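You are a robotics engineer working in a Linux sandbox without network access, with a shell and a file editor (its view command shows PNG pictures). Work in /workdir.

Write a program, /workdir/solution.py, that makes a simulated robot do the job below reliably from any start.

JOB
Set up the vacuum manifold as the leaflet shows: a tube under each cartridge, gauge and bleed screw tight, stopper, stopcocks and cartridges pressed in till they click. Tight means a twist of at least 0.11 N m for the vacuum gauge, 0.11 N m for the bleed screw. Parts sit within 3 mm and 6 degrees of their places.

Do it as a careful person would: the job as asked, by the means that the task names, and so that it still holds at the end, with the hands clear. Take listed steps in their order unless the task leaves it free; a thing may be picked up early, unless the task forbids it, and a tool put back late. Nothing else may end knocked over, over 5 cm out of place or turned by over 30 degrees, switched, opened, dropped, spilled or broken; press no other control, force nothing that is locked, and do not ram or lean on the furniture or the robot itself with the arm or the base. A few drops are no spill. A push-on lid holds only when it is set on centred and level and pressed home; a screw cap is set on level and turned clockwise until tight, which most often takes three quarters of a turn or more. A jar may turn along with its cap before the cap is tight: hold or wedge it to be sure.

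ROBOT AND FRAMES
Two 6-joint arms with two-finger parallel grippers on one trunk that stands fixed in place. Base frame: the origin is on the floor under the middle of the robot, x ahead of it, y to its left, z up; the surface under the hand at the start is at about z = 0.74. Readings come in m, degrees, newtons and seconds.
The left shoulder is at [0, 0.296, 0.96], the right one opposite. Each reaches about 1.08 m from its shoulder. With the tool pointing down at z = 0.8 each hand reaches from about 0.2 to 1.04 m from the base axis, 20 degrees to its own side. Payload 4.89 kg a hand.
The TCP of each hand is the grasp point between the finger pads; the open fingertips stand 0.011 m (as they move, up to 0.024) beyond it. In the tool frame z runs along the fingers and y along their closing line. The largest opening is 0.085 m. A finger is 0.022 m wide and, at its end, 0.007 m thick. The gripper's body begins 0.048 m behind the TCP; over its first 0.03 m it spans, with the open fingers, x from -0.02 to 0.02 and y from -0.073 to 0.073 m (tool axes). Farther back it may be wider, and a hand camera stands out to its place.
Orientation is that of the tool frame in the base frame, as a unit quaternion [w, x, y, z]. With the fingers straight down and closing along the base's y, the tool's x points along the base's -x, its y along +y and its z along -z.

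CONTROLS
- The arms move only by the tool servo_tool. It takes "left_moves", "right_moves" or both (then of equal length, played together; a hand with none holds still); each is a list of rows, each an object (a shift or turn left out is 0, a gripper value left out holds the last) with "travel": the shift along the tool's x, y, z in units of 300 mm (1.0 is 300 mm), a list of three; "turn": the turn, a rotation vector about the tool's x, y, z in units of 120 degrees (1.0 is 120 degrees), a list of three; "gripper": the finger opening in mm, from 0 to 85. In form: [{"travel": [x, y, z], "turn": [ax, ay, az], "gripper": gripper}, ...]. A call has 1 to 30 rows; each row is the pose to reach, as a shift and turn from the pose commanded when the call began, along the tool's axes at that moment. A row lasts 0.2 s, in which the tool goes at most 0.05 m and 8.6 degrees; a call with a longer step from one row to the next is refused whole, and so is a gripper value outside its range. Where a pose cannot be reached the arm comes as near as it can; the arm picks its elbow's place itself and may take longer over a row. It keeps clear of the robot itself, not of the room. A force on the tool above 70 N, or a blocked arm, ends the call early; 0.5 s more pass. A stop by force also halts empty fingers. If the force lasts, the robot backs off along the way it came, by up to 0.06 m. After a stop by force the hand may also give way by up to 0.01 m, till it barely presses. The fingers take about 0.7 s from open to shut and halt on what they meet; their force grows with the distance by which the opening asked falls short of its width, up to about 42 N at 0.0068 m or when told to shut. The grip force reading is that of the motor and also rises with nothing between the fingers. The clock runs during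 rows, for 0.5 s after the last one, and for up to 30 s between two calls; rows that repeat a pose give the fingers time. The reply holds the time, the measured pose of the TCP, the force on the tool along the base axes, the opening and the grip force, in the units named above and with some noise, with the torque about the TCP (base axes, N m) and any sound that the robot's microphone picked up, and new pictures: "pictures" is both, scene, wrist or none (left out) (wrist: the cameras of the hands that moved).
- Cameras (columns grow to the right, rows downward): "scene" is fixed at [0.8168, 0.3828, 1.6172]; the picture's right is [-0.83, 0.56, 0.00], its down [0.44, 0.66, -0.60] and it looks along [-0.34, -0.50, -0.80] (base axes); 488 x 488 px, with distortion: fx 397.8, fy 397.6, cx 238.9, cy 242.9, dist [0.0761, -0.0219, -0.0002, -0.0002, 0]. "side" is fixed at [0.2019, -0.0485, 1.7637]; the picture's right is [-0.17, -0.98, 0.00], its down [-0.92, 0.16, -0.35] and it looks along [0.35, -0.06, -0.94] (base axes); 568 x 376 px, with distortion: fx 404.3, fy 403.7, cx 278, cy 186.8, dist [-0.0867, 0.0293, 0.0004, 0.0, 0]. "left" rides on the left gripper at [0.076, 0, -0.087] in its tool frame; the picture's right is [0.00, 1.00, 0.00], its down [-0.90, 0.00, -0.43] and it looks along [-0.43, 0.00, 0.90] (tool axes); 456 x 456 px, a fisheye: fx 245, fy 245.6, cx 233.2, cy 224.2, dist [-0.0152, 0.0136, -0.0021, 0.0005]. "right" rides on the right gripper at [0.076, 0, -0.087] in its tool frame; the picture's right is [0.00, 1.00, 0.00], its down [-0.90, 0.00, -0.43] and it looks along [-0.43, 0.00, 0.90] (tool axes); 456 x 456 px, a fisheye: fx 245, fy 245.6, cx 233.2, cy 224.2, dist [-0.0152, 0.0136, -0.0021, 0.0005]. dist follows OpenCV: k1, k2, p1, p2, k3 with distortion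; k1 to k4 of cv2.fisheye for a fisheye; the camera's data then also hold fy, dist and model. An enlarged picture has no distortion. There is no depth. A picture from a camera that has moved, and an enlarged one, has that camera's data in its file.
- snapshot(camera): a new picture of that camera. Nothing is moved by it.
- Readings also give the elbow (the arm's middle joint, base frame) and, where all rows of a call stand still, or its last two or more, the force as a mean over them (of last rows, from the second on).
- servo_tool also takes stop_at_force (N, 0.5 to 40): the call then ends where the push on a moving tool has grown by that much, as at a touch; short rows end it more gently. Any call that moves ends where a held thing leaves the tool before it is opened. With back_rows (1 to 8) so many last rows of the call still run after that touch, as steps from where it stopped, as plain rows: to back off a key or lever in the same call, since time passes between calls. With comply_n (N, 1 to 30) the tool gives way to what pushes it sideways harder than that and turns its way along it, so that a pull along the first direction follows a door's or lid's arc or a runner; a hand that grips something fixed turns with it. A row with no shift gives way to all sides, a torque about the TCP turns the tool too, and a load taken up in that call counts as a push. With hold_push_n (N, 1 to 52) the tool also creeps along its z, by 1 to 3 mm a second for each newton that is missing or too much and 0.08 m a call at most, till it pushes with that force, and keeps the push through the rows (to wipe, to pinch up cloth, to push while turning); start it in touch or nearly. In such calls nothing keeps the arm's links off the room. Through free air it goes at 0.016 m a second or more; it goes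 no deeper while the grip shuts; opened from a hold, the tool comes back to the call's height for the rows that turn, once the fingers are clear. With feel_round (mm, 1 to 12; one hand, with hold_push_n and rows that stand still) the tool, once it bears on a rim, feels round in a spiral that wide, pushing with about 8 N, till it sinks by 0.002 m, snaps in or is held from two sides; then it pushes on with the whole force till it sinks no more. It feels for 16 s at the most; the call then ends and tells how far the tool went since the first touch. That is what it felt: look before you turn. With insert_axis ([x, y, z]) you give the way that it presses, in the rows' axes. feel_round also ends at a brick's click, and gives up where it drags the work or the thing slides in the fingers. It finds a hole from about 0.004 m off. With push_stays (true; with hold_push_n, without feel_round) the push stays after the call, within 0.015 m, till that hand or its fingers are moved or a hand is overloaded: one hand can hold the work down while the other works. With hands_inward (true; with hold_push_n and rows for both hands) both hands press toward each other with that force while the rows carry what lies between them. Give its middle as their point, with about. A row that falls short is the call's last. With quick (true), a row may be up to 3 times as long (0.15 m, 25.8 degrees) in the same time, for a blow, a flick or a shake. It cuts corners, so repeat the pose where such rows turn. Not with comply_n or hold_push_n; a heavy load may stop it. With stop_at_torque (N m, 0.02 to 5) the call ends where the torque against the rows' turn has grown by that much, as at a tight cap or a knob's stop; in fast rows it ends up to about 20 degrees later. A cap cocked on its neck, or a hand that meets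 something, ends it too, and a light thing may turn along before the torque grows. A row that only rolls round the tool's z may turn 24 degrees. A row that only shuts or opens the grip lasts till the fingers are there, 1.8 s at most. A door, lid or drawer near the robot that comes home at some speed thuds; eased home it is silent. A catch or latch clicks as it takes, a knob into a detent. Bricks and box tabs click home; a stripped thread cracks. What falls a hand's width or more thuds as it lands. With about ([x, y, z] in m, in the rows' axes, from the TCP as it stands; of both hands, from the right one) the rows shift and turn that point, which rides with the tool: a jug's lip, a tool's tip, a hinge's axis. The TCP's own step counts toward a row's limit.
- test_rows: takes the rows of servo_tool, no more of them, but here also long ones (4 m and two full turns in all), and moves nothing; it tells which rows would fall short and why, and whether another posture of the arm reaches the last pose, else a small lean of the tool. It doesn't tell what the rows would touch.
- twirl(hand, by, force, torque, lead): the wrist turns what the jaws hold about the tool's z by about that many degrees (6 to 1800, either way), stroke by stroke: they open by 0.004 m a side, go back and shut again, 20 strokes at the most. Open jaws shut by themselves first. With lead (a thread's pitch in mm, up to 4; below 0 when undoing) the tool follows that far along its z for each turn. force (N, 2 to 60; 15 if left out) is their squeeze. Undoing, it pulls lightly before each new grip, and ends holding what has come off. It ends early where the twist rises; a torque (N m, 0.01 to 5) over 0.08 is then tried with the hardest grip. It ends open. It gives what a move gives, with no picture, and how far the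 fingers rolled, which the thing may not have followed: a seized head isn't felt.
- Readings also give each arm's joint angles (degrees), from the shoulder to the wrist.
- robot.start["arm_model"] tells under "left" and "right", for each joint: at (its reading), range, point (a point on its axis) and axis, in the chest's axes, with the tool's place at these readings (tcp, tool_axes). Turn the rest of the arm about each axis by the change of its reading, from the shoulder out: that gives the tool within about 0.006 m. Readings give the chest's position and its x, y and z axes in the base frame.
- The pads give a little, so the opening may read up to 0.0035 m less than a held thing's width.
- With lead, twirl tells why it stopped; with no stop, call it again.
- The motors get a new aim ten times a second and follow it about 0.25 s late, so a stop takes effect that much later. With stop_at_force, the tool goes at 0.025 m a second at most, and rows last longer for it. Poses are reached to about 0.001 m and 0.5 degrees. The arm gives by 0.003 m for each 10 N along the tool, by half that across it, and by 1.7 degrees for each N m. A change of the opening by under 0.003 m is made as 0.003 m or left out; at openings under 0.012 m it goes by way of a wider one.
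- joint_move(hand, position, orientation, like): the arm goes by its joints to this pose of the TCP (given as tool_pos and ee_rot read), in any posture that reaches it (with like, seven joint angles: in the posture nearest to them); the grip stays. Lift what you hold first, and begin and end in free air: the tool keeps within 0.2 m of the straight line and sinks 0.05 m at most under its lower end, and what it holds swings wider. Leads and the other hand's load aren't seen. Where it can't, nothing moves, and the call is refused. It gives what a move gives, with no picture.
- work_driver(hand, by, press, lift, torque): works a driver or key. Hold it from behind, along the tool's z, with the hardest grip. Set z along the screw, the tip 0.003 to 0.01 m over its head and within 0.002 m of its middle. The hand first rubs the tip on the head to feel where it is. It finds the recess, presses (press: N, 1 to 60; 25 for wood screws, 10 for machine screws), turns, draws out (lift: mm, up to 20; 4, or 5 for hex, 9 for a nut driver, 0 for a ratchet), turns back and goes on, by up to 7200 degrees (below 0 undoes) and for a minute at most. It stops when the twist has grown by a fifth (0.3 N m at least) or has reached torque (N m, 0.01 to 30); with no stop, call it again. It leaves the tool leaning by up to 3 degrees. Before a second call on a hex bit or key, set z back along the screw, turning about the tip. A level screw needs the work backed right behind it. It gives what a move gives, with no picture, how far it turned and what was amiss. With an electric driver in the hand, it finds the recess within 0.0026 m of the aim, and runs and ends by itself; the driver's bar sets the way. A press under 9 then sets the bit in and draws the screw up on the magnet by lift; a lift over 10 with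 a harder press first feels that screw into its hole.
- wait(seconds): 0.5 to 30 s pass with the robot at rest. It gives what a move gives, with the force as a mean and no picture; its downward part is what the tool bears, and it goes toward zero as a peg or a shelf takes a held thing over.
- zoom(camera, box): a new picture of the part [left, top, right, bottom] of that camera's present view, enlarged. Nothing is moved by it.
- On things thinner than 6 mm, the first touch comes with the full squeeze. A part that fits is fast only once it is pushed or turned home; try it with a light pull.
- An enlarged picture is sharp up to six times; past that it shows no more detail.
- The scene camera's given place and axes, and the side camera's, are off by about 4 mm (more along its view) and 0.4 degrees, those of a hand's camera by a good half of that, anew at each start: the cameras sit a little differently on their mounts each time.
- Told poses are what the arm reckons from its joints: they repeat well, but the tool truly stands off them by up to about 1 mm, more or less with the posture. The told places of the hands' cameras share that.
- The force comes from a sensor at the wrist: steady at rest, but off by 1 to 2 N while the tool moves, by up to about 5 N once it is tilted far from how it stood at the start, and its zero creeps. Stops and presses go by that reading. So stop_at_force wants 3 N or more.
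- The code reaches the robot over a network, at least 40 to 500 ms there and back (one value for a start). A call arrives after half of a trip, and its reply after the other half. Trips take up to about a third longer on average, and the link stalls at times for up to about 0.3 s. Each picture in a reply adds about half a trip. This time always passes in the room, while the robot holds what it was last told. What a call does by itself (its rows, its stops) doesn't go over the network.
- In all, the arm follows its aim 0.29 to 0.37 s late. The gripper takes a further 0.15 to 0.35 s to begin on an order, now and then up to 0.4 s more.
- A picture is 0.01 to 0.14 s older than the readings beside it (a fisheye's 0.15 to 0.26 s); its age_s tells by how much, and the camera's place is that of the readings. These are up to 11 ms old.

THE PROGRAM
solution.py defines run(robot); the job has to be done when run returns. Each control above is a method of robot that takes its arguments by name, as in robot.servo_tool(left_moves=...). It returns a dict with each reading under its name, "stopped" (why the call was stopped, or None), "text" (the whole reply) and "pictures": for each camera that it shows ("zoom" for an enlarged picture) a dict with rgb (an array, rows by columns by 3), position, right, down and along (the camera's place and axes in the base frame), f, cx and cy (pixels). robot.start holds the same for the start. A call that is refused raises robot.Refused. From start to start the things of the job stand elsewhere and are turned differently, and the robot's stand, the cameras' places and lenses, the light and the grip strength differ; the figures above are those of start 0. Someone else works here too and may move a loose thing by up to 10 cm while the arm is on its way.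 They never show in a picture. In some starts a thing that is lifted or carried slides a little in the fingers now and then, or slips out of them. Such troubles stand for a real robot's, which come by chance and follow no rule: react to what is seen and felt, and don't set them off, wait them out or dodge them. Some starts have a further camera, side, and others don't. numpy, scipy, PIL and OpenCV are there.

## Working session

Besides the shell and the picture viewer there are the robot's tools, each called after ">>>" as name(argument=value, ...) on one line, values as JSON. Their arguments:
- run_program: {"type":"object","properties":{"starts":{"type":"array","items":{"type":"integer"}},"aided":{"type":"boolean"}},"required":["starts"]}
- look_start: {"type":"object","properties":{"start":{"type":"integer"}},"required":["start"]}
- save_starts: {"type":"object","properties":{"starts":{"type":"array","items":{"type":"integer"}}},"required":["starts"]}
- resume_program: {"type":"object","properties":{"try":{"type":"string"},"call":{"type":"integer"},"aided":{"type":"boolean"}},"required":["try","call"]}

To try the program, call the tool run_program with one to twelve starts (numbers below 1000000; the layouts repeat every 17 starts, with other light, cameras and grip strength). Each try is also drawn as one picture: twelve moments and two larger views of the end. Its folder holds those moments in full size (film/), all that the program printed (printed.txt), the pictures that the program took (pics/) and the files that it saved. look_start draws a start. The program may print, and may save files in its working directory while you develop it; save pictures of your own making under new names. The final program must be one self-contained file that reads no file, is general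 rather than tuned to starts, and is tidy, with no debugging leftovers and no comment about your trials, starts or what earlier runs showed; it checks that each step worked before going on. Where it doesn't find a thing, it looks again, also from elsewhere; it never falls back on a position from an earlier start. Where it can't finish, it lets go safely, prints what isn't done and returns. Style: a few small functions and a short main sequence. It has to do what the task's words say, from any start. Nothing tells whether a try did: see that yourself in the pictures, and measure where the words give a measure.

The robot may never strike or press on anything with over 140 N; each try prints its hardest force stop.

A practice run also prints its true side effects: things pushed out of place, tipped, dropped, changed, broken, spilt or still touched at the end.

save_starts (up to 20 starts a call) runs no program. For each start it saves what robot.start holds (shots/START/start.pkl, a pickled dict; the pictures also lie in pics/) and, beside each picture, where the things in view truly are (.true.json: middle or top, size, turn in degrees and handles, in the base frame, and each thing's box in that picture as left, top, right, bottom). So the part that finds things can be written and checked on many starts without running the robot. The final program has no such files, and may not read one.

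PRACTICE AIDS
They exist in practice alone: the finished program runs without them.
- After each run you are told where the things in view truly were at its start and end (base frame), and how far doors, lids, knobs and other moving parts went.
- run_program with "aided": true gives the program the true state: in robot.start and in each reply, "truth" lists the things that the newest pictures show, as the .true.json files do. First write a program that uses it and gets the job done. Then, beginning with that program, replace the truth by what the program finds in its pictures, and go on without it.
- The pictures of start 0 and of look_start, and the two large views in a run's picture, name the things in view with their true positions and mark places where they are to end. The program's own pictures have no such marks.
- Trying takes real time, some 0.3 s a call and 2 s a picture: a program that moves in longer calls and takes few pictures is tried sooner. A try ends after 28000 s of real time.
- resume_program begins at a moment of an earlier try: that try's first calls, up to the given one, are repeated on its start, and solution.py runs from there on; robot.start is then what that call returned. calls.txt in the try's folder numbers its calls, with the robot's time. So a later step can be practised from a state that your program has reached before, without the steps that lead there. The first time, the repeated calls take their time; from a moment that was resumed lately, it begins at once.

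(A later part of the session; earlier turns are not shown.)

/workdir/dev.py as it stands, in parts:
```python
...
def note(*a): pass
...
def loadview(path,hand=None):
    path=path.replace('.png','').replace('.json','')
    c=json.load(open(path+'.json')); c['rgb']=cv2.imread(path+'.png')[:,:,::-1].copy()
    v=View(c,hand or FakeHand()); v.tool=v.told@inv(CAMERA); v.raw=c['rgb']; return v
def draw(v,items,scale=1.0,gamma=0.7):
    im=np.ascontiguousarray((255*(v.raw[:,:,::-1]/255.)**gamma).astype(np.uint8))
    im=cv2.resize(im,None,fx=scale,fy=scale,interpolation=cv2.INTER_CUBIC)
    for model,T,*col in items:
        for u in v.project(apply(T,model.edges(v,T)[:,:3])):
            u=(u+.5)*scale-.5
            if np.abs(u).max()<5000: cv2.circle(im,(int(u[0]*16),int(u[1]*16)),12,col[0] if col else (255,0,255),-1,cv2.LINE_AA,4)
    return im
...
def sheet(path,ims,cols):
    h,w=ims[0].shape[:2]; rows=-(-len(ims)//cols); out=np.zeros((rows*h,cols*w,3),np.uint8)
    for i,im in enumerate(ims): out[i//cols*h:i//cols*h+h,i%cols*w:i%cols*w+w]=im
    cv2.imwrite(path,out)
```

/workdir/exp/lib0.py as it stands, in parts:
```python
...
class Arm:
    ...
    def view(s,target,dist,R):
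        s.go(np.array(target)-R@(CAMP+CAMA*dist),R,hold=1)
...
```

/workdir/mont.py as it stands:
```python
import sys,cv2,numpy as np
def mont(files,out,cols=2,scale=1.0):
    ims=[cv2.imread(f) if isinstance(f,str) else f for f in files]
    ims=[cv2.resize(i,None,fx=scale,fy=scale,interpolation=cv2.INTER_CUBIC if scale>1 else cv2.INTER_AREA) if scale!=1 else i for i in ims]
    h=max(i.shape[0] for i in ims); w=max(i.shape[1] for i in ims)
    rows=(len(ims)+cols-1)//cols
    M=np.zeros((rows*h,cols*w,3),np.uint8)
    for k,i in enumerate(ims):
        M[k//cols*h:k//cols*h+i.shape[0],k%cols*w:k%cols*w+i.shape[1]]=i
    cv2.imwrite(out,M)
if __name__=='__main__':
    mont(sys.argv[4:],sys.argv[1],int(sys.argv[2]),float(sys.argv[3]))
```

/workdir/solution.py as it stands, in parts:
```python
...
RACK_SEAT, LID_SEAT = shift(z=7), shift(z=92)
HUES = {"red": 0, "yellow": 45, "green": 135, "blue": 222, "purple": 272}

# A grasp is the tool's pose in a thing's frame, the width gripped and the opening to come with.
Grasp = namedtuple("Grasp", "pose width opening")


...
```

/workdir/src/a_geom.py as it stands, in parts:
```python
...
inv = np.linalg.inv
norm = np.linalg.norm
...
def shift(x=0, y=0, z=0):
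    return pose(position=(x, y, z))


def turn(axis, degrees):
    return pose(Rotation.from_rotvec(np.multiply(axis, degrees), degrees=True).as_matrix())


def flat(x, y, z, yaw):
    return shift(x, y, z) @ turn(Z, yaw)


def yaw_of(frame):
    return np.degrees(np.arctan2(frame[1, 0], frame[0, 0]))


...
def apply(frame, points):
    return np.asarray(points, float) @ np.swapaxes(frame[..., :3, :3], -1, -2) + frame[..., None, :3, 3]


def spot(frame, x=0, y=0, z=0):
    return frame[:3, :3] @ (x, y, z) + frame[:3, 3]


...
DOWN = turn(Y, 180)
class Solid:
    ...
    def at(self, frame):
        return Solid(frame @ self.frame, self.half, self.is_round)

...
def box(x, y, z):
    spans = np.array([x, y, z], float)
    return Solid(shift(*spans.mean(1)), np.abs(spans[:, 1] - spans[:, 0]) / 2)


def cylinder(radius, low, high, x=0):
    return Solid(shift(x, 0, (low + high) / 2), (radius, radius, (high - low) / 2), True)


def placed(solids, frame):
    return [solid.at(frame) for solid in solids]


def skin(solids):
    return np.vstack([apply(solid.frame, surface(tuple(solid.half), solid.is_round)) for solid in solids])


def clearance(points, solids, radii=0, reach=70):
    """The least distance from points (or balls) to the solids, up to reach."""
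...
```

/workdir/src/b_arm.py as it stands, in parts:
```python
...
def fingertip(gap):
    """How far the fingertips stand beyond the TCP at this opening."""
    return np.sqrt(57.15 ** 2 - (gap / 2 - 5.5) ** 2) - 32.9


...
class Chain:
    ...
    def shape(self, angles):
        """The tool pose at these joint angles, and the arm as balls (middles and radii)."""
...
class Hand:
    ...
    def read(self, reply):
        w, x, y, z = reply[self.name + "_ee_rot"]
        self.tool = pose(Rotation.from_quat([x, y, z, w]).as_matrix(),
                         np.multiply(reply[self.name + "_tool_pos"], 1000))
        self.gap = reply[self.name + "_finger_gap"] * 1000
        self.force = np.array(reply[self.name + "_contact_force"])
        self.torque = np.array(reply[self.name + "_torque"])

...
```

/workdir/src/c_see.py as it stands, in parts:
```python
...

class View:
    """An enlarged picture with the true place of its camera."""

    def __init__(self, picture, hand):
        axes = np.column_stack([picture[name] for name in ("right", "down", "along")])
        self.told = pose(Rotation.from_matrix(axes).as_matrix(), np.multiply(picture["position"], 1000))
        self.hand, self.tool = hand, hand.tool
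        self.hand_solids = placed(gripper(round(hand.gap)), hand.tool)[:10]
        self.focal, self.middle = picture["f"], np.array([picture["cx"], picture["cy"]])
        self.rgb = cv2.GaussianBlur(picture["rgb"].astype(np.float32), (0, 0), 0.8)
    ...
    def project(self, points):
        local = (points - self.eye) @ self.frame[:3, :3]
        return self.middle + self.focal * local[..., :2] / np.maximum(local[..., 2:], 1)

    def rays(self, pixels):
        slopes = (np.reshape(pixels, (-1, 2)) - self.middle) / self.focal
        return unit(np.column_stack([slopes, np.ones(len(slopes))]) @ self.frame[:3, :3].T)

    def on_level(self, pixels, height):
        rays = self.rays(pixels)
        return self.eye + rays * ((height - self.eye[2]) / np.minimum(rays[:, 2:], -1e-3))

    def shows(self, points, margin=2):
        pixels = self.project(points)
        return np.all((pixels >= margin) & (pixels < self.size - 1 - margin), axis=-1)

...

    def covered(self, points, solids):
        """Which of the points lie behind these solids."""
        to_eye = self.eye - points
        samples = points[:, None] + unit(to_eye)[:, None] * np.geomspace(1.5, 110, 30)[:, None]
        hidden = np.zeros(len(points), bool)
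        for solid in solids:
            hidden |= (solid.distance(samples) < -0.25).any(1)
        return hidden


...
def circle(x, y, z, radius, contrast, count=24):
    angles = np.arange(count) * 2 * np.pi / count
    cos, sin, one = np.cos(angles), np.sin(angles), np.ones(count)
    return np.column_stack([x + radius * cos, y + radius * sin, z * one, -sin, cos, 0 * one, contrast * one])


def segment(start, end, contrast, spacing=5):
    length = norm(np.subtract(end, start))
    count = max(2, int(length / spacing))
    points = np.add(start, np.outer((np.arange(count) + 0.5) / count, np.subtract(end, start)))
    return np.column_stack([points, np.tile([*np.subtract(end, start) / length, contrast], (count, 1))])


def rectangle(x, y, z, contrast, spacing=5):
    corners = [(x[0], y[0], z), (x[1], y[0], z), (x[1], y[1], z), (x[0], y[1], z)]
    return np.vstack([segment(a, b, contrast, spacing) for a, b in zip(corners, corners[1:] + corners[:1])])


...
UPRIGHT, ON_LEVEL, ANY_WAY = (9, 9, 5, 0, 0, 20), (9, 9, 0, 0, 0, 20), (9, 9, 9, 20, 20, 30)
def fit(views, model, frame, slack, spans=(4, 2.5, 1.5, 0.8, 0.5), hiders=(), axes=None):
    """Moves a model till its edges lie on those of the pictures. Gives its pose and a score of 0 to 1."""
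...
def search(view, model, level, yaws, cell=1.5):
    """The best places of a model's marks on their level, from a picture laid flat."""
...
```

View /workdir/v/a.png

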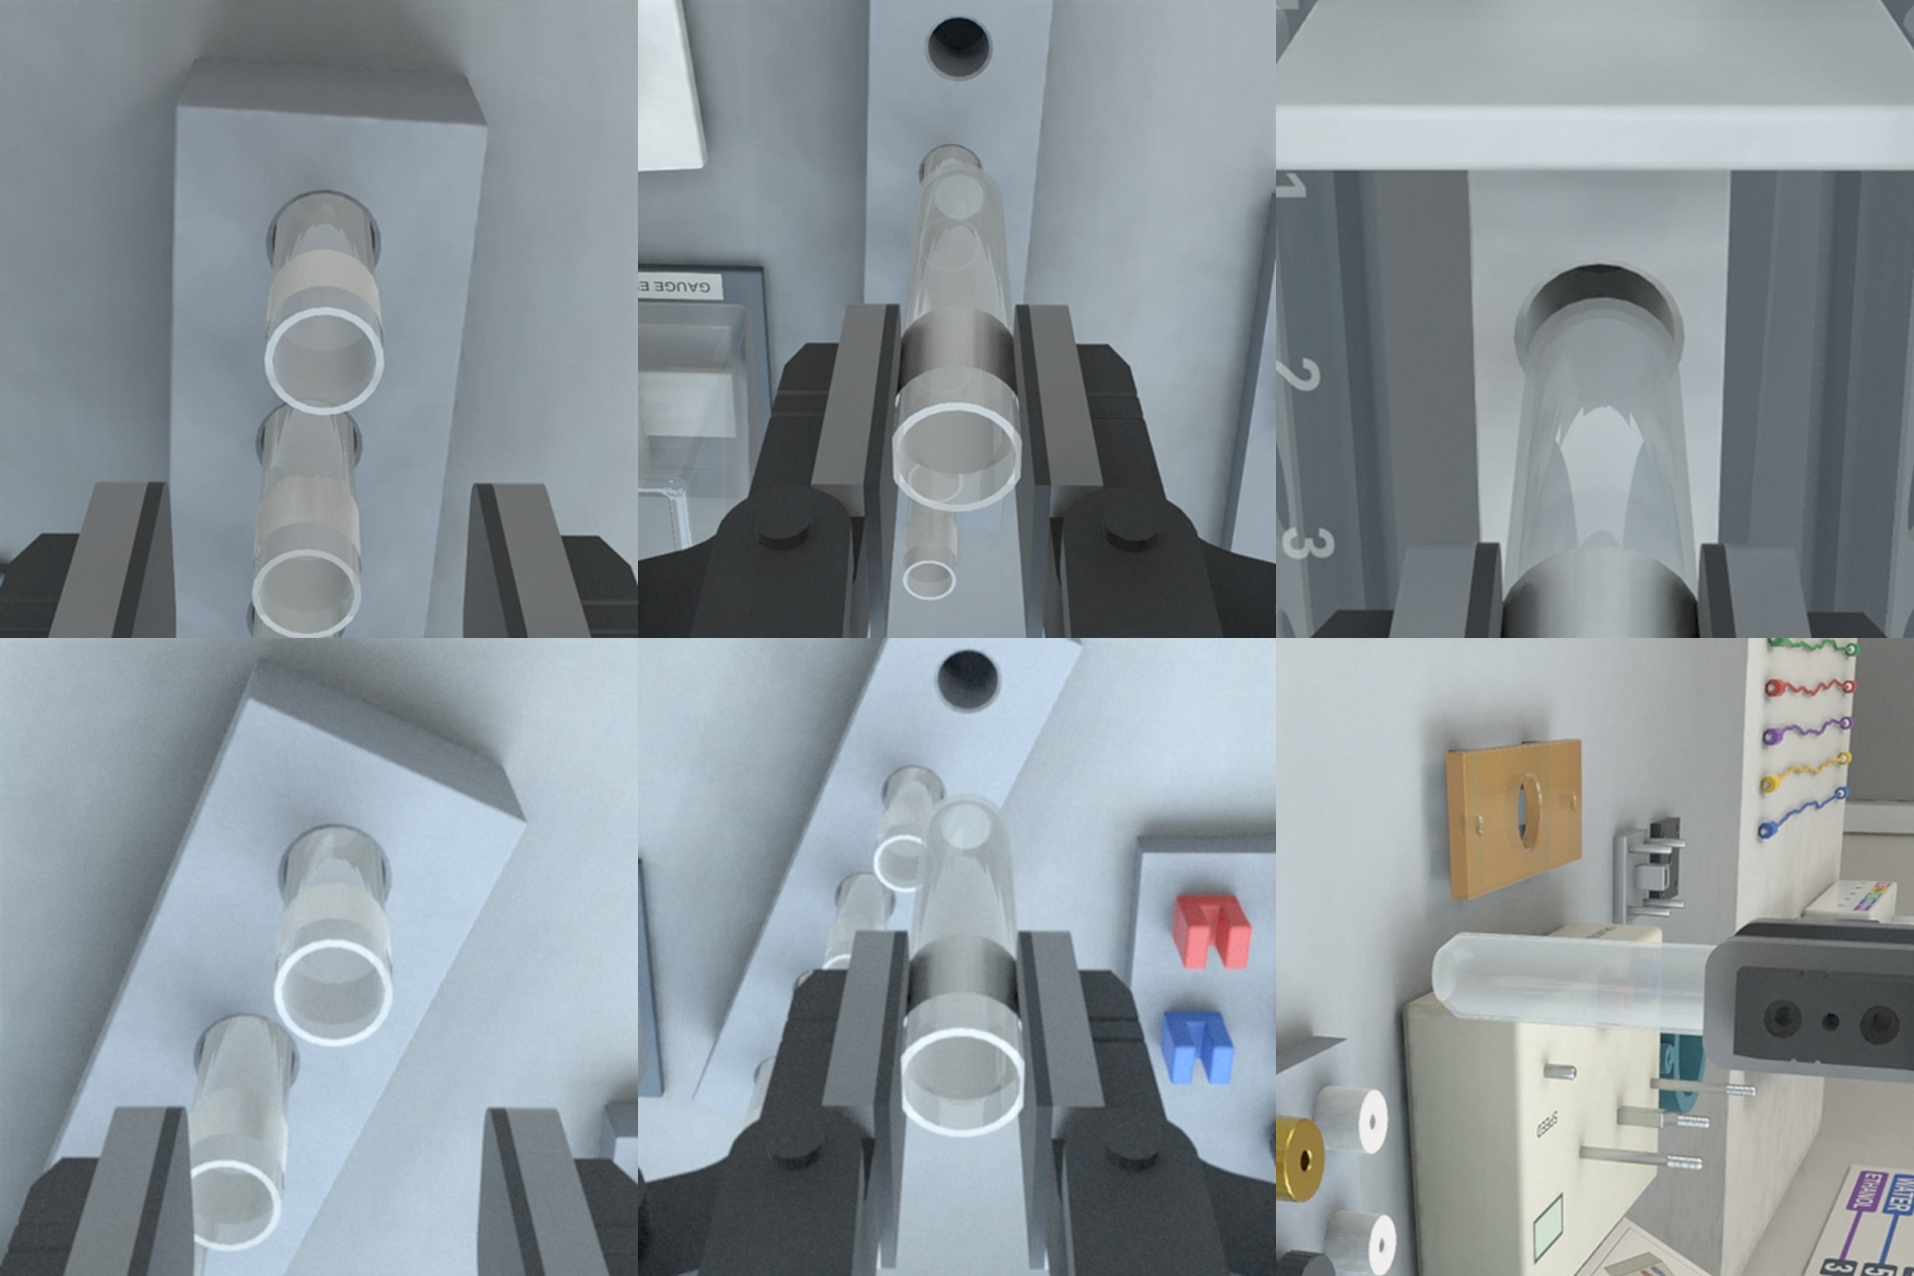

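```bash
cd /workdir && cat > src/d_models.py <<'EOF'
# ---------------------------------------------------------------- the things
# Large things have x along their row of holes (gauge end first), y away from the printed numbers
# and their origin in the middle of their underside. Small parts have z along their axis and their
# origin at the tip of their stem.

PORTS = np.arange(-70, 71, 28)
TUBE_SEATS = np.arange(-76, 77, 38)
BOSS = 119
RIM = 97
ROUND = range(0, 360, 15)

# A grasp is the tool's pose in a thing's frame, the width gripped and the opening to come with.
Grasp = namedtuple("Grasp", "pose width opening")


def from_above(tip, width, opening, yaws=ROUND, leans=(0,)):
    """Grasps with the fingertips at this point; at yaw 0 they close along the thing's y."""
    return [Grasp(flat(*tip, yaw) @ DOWN @ turn(Y, lean) @ shift(z=-fingertip(width)), width, opening)
            for lean in leans for yaw in yaws]


class Pads:
    """The edges of a hand's own finger pads, by which its camera is calibrated."""

    def edges(self, view, frame):
        tip, lines = fingertip(view.hand.gap), []
        for side in (1, -1):
            y = side * view.hand.gap / 2
            lines += [segment((11, y + 1.75 * side, tip - 35), (11, y + 1.75 * side, tip - 4), -side, 1),
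                      segment((11, y + 6.85 * side, tip - 35), (11, y + 6.85 * side, tip - 4), side, 1),
                      segment((10.4, y + 0.5 * side, tip - 1), (10.4, y + 6 * side, tip - 1), side, 0.4),
                      segment((-11, y, tip - 28), (-11, y, tip - 5), side, 1),
                      segment((-7, y, tip), (7, y, tip), side, 1)]
        return np.vstack(lines)


class Fixture:
    """A large thing.

    marks are edges on one level, to search by. slab (half length, half width, low, high, contrast)
    is a block whose outline shows. glances are the points to look at for an exact measure.
    """

    def __init__(self, name, solids, marks, more=(), slab=None, glass=(), glances=(), tops=(), seat=None):
        self.name, self.opaque, self.solids = name, solids, [*solids, *glass]
        self.marks, self.more, self.slab = np.vstack(marks), more, slab
        self.glances, self.tops, self.seat = glances, tops, seat
        self.middle = np.array([0, 0, self.marks[0, 2]])

    def edges(self, view, frame):
        lines = [self.marks, *self.more]
        if self.slab:
            x, y, low, high, contrast = self.slab
            corners = np.array([(-x, -y), (x, -y), (x, y), (-x, y)])
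            eye = spot(inv(frame), *view.eye)[:2]
            for a, b in zip(corners, np.roll(corners, -1, 0)):
                z = low if (eye - a) @ (a + b) > 0 else high
                lines.append(segment((*a, z), (*b, z), contrast, min(5, norm(b - a) / 30)))
        lines = np.vstack(lines)
        return lines[~view.covered(apply(frame, lines[:, :3]), placed(self.opaque, frame))]


def tube_row(seats):
    """The tube stand with tubes in these seats."""
    return Fixture("tube stand", [box((-99, 99), (-25, 25), (0, 32))],
                   [circle(x, 0, 79, 8, 1) for x in seats] + [circle(x, 0, 79, 6.9, -1, 12) for x in seats])


TANK = Fixture(
    "tank", [box((-149, 149), (-50, 50), (0, 4))],
    [rectangle((-135.7, -95.3), (-48.8, -38.8), 4, 1, 1.5), rectangle((-149, 149), (-50, 50), 4, -1, 8)],
    slab=(149, 50, 0.3, 3.7, -1), glances=[(-105, -45, 4), (105, -45, 4)],
    glass=[box((-143.5, 143.5), (-36.5, 36.5), (4, 9)), box((143.5, 170), (-7, 7), (10, 40))]
    + [box((-143.5, 143.5), (32.5 * side, 36.5 * side), (9, RIM)) for side in (1, -1)]
    + [box((139.5 * side, 143.5 * side), (-36.5, 36.5), (9, RIM)) for side in (1, -1)])
RACK = Fixture(
    "rack", [box((-98, 98), (-14, 14), (0, 45)), box((-138, 138), (-14, 14), (0, 4)),
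             box((-104, -98), (-31, 31), (0, 76)), box((98, 104), (-31, 31), (0, 76))],
    [circle(x, 0, 45, 8.5, -1) for x in PORTS]
    + [segment((-90 * side, -13.9 * side, 45), (90 * side, -13.9 * side, 45), 1, 8) for side in (1, -1)],
    [rectangle((x - 3, x + 3), (-31, 31), 75.8, 0, 4) for x in (-101, 101)]
    + [segment((x, y, 5), (x, y, 75), 0, 4) for x in (-101, 101) for y in (-30.9, 30.9)][:0]
    + [segment((-90, y, 0.2), (90, y, 0.2), 0, 6) for y in (-13.9, 13.9)],
    glances=[(-70, 0, 45), (70, 0, 45)], seat=shift(z=9),
    tops=from_above((-101, 0, 53), 6, 26, (90,), (0, 15, -15)) + from_above((101, 0, 53), 6, 26, (90,), (0, 15, -15)))
LID = Fixture(
    "lid", [box((-145, 145), (-38, 38), (6, 13.5)), box((-139, 139), (-32, 32), (0, 6)),
            box((-88, 88), (-13, 13), (13.5, 29.8)), cylinder(10, 13.5, 25.8, -BOSS), cylinder(10, 13.5, 25.8, BOSS)],
    [circle(x, 0, 30, 10.9, -1, 32) for x in PORTS[:5]] + [circle(x, 0, 30, 4.35, 1, 8) for x in PORTS[:5]],
    [circle(PORTS[5], 0, 28.9, 2.3, -1, 12)] + [circle(x, 0, 25.7, 9.9, 0, 20) for x in (-BOSS, BOSS)],
    slab=(145, 38, 6.3, 13.2, 0), glances=[(-45, 0, 30), (45, 0, 30)], seat=shift(z=91),
    tops=from_above((0, 0, 16.5), 26, 46, (0, 180), (0, 15, -15)))
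PLATE = Fixture(
    "parts plate", [box((-96, 96), (-68, 68), (0, 12))],
    [circle(x, y, 12, 3, -1, 10) for x in np.arange(-2, 3) * 39.2 for y in (47, 0)]
    + [circle(-78.4, -47, 12, 3, -1, 10), circle(0, -47, 12, 5.5, -1, 12), circle(78.4, -47, 12, 5.5, -1, 12)])


def surroundings(plate):
    """The walls, the window sill, the leaflets and the other kit, which stand round the parts plate."""
    leaflets = [box((0, 10), y, (0, 312)).at(shift(x) @ turn(Y, 30.5))
                for x, y in ((134, (-271, 149)), (119, (730, 1150)))]
    return placed([box((-900, 700), (-400, -278), (0, 1500)), box((350, 700), (-400, 1600), (0, 1500)),
                   box((272, 400), (191, 1600), (160, 208)), box((-95, 100), (612, 760), (0, 65)),
                   box((-190, 100), (815, 1200), (0, 130)), *leaflets], shift(*plate[:3, 3]))


class Part:
    """A small part made of sections (radius, low, high, paint) and perhaps a fin.

    seat is its place on the lid or in the rack. tops are the grasps by which it is put there; holds
    are the stretches (low, high, width) by which it can be picked up from the side.
    """

    def __init__(self, name, sections, seat, tops, holds, fin=None, more=()):
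        self.name, self.sections, self.seat, self.tops, self.holds, self.fin = name, sections, seat, tops, holds, fin
        self.solids = self.opaque = [cylinder(*section[:3]) for section in sections] + [fin] * bool(fin)
        self.paints = [section[3] for section in sections] + [sections[-1][3]] * bool(fin)
        self.length = sections[-1][2]
        self.middle = np.array([0, 0, self.length / 2])
        self.glances = [self.middle]
        self.rims = np.vstack([*more, *(circle(0, 0, z, radius - 0.2, 0, int(4 * radius + 8))
                                        for radius, low, high, _ in sections for z in (low + 0.15, high - 0.15))])

    def edges(self, view, frame):
        eye = spot(inv(frame), *view.eye)
        lines = [self.rims]
        for radius, low, high, _ in self.sections:
            spread = np.arccos(min(1, radius / np.hypot(eye[0], eye[1])))
            for angle in np.arctan2(eye[1], eye[0]) + np.array([spread, -spread]):
                x, y = radius * np.cos(angle), radius * np.sin(angle)
                if high - low > 3 and spread > 0.5:
                    lines.append(segment((x, y, low + 1), (x, y, high - 1), 0, 1.2))
        if self.fin:
            (x, _, z), (dx, dy, dz) = self.fin.frame[:3, 3], self.fin.half - 0.2
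            for y in (-dy, dy):
                corners = [(x - dx, y, z - dz), (x + dx, y, z - dz), (x + dx, y, z + dz), (x - dx, y, z + dz)]
                lines += [segment(a, b, 0, 1) for a, b in zip(corners, corners[1:])]
        lines = np.vstack(lines)
        return lines[~view.covered(apply(frame, lines[:, :3]), placed(self.solids, frame))]


STEM = (2.15, 0, 9)
TUBES = [Part(f"tube {number}", [(6, 0, 3, "glass"), (8, 3, 52, "glass"), (8, 52, 68, "white"), (8.1, 68, 75, "glass")],
              shift(x, 0, 4.5), from_above((0, 0, 55), 16, 30) + from_above((0, 0, 64), 16, 30), [(4, 74, 16)],
              more=[circle(0, 0, 75, 6.9, -1, 32)])
         for number, x in enumerate(PORTS[:5], 1)]
GAUGE = Part("gauge", [(4.5, 0, 10, "yellow"), (7.5, 10, 19, "yellow"), (20, 19, 39.5, "steel"), (18.3, 39.5, 40, "white")],
             shift(-BOSS, 0, 16), from_above((0, 0, 24), 40, 56) + from_above((0, 0, 31), 40, 56),
             [(10, 19, 15), (19, 40, 40)])
BLEED = Part("bleed screw", [(4.5, 0, 10, "yellow"), (7.5, 10, 16, "yellow"), (13.5, 16, 30, "yellow")],
             shift(BOSS, 0, 16), from_above((0, 0, 18), 27, 42) + from_above((0, 0, 23), 27, 42),
             [(0, 10, 9), (10, 16, 15), (16, 30, 27)])
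STOPPER = Part("stopper", [(*STEM, "black"), (6.5, 9, 26, "black")], shift(PORTS[5], 0, 21),
               from_above((0, 0, 14), 13, 25) + from_above((0, 0, 19), 13, 25), [(0, 9, 4.3), (9, 26, 13)])
STOPCOCKS = [Part(f"{colour} stopcock", [(*STEM, "white"), (6.5, 9, 35, colour)], flat(x, 0, 21, -90),
                  from_above((3.5, 0, 17), 20, 32, (90, -90)) + from_above((0, 0, 29), 13, 25),
                  [(0, 9, 4.3), (9, 35, 13)], box((6, 13.5), (-2, 2), (12, 28)))
             for colour, x in zip(HUES, PORTS)]
CARTRIDGES = [Part(f"{colour} cartridge", [(*STEM, "white"), (7.75, 9, 27, "white"), (7.75, 27, 68.5, colour),
                                           (7.75, 68.5, 71, "white"), (10.5, 71, 73, "white")],
                   shift(x, 0, 47), from_above((0, 0, 31.5), 15.5, 31), [(9, 68, 15.5), (0, 9, 4.3)])
              for colour, x in zip(HUES, PORTS)]
FITTINGS = [GAUGE, BLEED, STOPPER, *STOPCOCKS, *CARTRIDGES]
EOF
sed -i '/for x in (-101, 101) for y in (-30.9, 30.9)\]\[:0\]/d' src/d_models.py
python3 - <<'EOF'
s=open('src/c_see.py').read()
s=s.replace('''class View:
''','''HUES = {"red": 0, "yellow": 45, "green": 135, "blue": 222, "purple": 272}


class View:
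''')
s=s.replace('''    def covered(self, points, solids):''','''    @functools.cached_property
    def paints(self):
        """For each paint, how surely each pixel has it. White and black are told by the surroundings."""
        balanced = self.rgb / np.median(self.rgb[::4, ::4], axis=(0, 1))
        hue = cv2.cvtColor(balanced, cv2.COLOR_RGB2HSV)[..., 0]
        vivid = np.clip((np.ptp(balanced, axis=2) / (balanced.max(2) + 0.15) - 0.27) / 0.14, 0, 1)
        maps = {name: vivid * (np.abs((hue - middle + 180) % 360 - 180) < 25) for name, middle in HUES.items()}
        grey = np.log(balanced.mean(2) + 0.1)
        window = int(np.clip(self.focal / 36, 9, 41))
        grey -= cv2.resize(ndimage.median_filter(grey[4::8, 4::8], window), grey.shape[::-1])
        maps["white"] = np.clip(grey / 0.22, 0, 1) * (1 - vivid)
        maps["black"] = np.clip(-grey / 0.5, 0, 1) * (1 - vivid)
        return maps

    def covered(self, points, solids):''')
open('src/c_see.py','w').write(s)
EOF
cat > src/e_find.py <<'EOF'
# ---------------------------------------------------------------- finding things in a picture

LOOSE = (3, 3, 2.5, 12, 12, 15)
BLOBS = {"white": (16, 350, 2500), "black": (6, 70, 700)}


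def middle_of(thing, frame):
    return spot(frame, *thing.middle)


def sight_fixture(view, fixture, level):
    """The score and pose of a large thing in a picture."""
    best = 0, None
    for guess in search(view, fixture, level, range(0, 360, 4))[:3]:
        if view.shows(apply(guess, fixture.marks[:, :3])).mean() > 0.8:
            frame, score = fit([view], fixture, guess, ON_LEVEL, (5, 4, 2.5))
            frame, score = fit([view], fixture, frame, UPRIGHT, (2.5, 1.5, 1))
            best = max(best, (score, frame), key=lambda item: item[0])
    return best


def blobs(view, paint, solids):
    """The points where patches of this paint lie on the solids."""
    least_width, least_area, most_area = BLOBS.get(paint, (3, 25, 4000))
    count, labels, _, _ = cv2.connectedComponentsWithStats(np.uint8(view.paints[paint] > 0.55))
    depth = cv2.distanceTransform(np.uint8(labels > 0), cv2.DIST_L2, 3)
    points = []
    for label in np.unique(labels[depth > 1.5]):
        patch = labels == label
        ray, point = view.rays(np.argwhere(patch).mean(0)[::-1])[0], view.eye
        for _ in range(25):
            point = point + ray * clearance([point], solids, reach=100)
        pixel = norm(point - view.eye) / view.focal
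        if 2 * depth[patch].max() * pixel > least_width and least_area < patch.sum() * pixel ** 2 < most_area:
            points.append(point)
    return points


@functools.cache
def attitudes(finned):
    """The ways a part may stand, lie or lean, each with a bonus for being likely."""
    ways = [(turn(Z, yaw) @ turn(Y, tilt), 0.03) for tilt in (0, 180) for yaw in range(0, 360, 30 if finned else 360)]
    ways += [(turn(Z, yaw) @ turn(Y, 89) @ turn(Z, roll), 0.03)
             for yaw in range(0, 360, 10) for roll in ((70, -70) if finned else (0,))]
    return ways + [(turn(Z, yaw) @ turn(Y, tilt) @ turn(Z, roll), 0) for tilt in (25, 50, 70, 110, 130)
                   for yaw in range(0, 360, 20) for roll in ((90, 180, -90) if finned else (0,))]


def paint_template(outlines, paints, wanted):
    """A filter that answers with 1 to a part that shows just these outlines, and its top left corner."""
    corner = np.floor(np.vstack(outlines).min(0)).astype(int) - 3
    labels = np.zeros((np.vstack(outlines).max(0) - corner + 4).astype(int)[::-1], np.uint8)
    for outline, paint in zip(outlines, paints):
        hull = cv2.convexHull(np.int32((outline - corner) * 8))
        cv2.fillConvexPoly(labels, hull, wanted.index(paint) + 1 if paint in wanted else 0, shift=3)
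    layers, total = [], 1e-9
    for index, paint in enumerate(wanted, 1):
        inside = np.float32(labels == index)
        ring = cv2.dilate(inside, np.ones((3, 3), np.uint8), iterations=2) - inside
        weight = np.sqrt(inside.sum()) * (0.6 if paint == "white" else 1)
        layers.append(weight * (inside / (inside.sum() + 1e-6) - 0.7 * ring / (ring.sum() + 1e-6)))
        total += weight
    return np.float32(np.dstack(layers) / max(total, 8)), corner


def sight_part(view, part, point, reach=12, cell=1.25):
    """The score and pose of a small part that rests near this point."""
    wanted = sorted(set(part.paints) & set(view.paints))
    centre, scale = view.project(point), norm(point - view.eye) / view.focal / cell
    half = int((reach + 0.8 * part.length + 15) / cell)
    maps = cv2.GaussianBlur(np.dstack([view.paints[paint] for paint in wanted]), (0, 0), 0.4 / scale)
    maps = cv2.warpAffine(maps, np.column_stack([np.eye(2) * scale, half - scale * centre]), (2 * half, 2 * half))
    shells = [skin([solid]) - part.middle for solid in part.solids]
    guesses = []
    for spin, bonus in attitudes(bool(part.fin)):
        turned = [apply(spin, shell) for shell in shells]
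        height = point[2] - min(shell[:, 2].min() for shell in turned)
        middle = view.on_level(centre, height)[0]
        order = np.argsort([-norm(middle + shell.mean(0) - view.eye) for shell in turned])
        outlines = [(view.project(middle + turned[i]) - centre) * scale + half for i in order]
        template, corner = paint_template(outlines, [part.paints[i] for i in order], wanted)
        _, match, _, place = cv2.minMaxLoc(cv2.matchTemplate(maps, template, cv2.TM_CCORR))
        guesses.append((match + bonus, view.on_level(centre + (place - corner) / scale, height)[0], spin))
    guesses.sort(key=lambda guess: -guess[0])
    found = []
    for match, middle, spin in guesses:
        if match < max(0.3, guesses[0][0] - 0.15) or len(found) == 4:
            break
        if all(spin[:3, 2] @ other[:3, 2] < 0.9 or part.fin and spin[:3, 0] @ other[:3, 0] < 0.5 for *_, other in found):
            frame, score = fit([view], part, shift(*middle) @ spin @ shift(*-part.middle), LOOSE,
                               (3, 2, 1.2, 0.8), axes=shift(*middle))
            found.append(((match + score) / 2, frame, spin))
            note('    guess', part.name, match, score, brief(frame))  # DEV
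    return max(found, key=lambda item: item[0], default=(0, None))[:2]
EOF
cat >> dev.py <<'EOF'
def brief(T):
    return '(%.1f %.1f %.1f yaw %.1f tilt %.1f)'%(*T[:3,3],yaw_of(T),np.degrees(np.arccos(np.clip(T[2,2],-1,1))))
EOF
cat > t_parts.py <<'EOF'
from dev import *
import dev
paths=sys.argv[1:]
table=[box((0,1500),(-900,900),(600,740))]
ims=[]
for p in paths:
    v=loadview(p); v.hand_solids=[]; t0=time.time()
    res=[]
    for paint in [*HUES,'white','black']:
        for pt in blobs(v,paint,table):
            best=[]
            for part in FITTINGS:
                if paint in part.paints and (paint!='white' or part is GAUGE):
                    sc,f=sight_part(v,part,pt); best.append((sc,part,f))
            best.sort(key=lambda b:-b[0])
            if best[0][0]>0: print(paint,pt[:2].round(),' | '.join('%s %.2f'%(b[1].name,b[0]) for b in best[:2]),brief(best[0][2])); res.append(best[0])
    print(p,'%.1fs'%(time.time()-t0))
    ims.append(draw(v,[(b[1],b[2],(255,0,255) if b[0]>.55 else (0,0,255)) for b in res],2,.7))
sheet('v/a.png',ims,2)
EOF
ls runs/009_start0/pics | tail -8; python3 t_parts.py runs/009_start0/pics/{109,112}_zoom.png runs/009_start4/pics/{109,112}_zoom.png
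```

```text
129_zoom.json
129_zoom.png
132_zoom.json
132_zoom.png
136_zoom.json
136_zoom.png
139_zoom.json
139_zoom.pngTraceback (most recent call last):
  File "/workdir/t_parts.py", line 7, in <module>
    v=loadview(p); v.hand_solids=[]; t0=time.time()
  File "/workdir/dev.py", line 13, in loadview
    c=json.load(open(path+'.json')); c['rgb']=cv2.imread(path+'.png')[:,:,::-1].copy()
                ~~~~^^^^^^^^^^^^^^
FileNotFoundError: [Errno 2] No such file or directory: 'runs/009_start0/pics/109_zoom.json'
```

```bash
cd /workdir && ls . src exp && wc -l src/*
```

```text
.:
build.py
dev.py
devhooks.py
exp
mont.py
pics
runs
shots
solution.py
src
start0
t_cal.py
t_dim.py
t_pad.py
t_pad2.py
t_pad3.py
t_parts.py
t_tank.py
tools.py
v

exp:
e1.py
e2.py
e3.py
e4.py
e5.py
e6.py
lib0.py

src:
a_geom.py
b_arm.py
c_see.py
d_models.py
e_find.py
  139 src/a_geom.py
  211 src/b_arm.py
  179 src/c_see.py
  163 src/d_models.py
   94 src/e_find.py
  786 total
```

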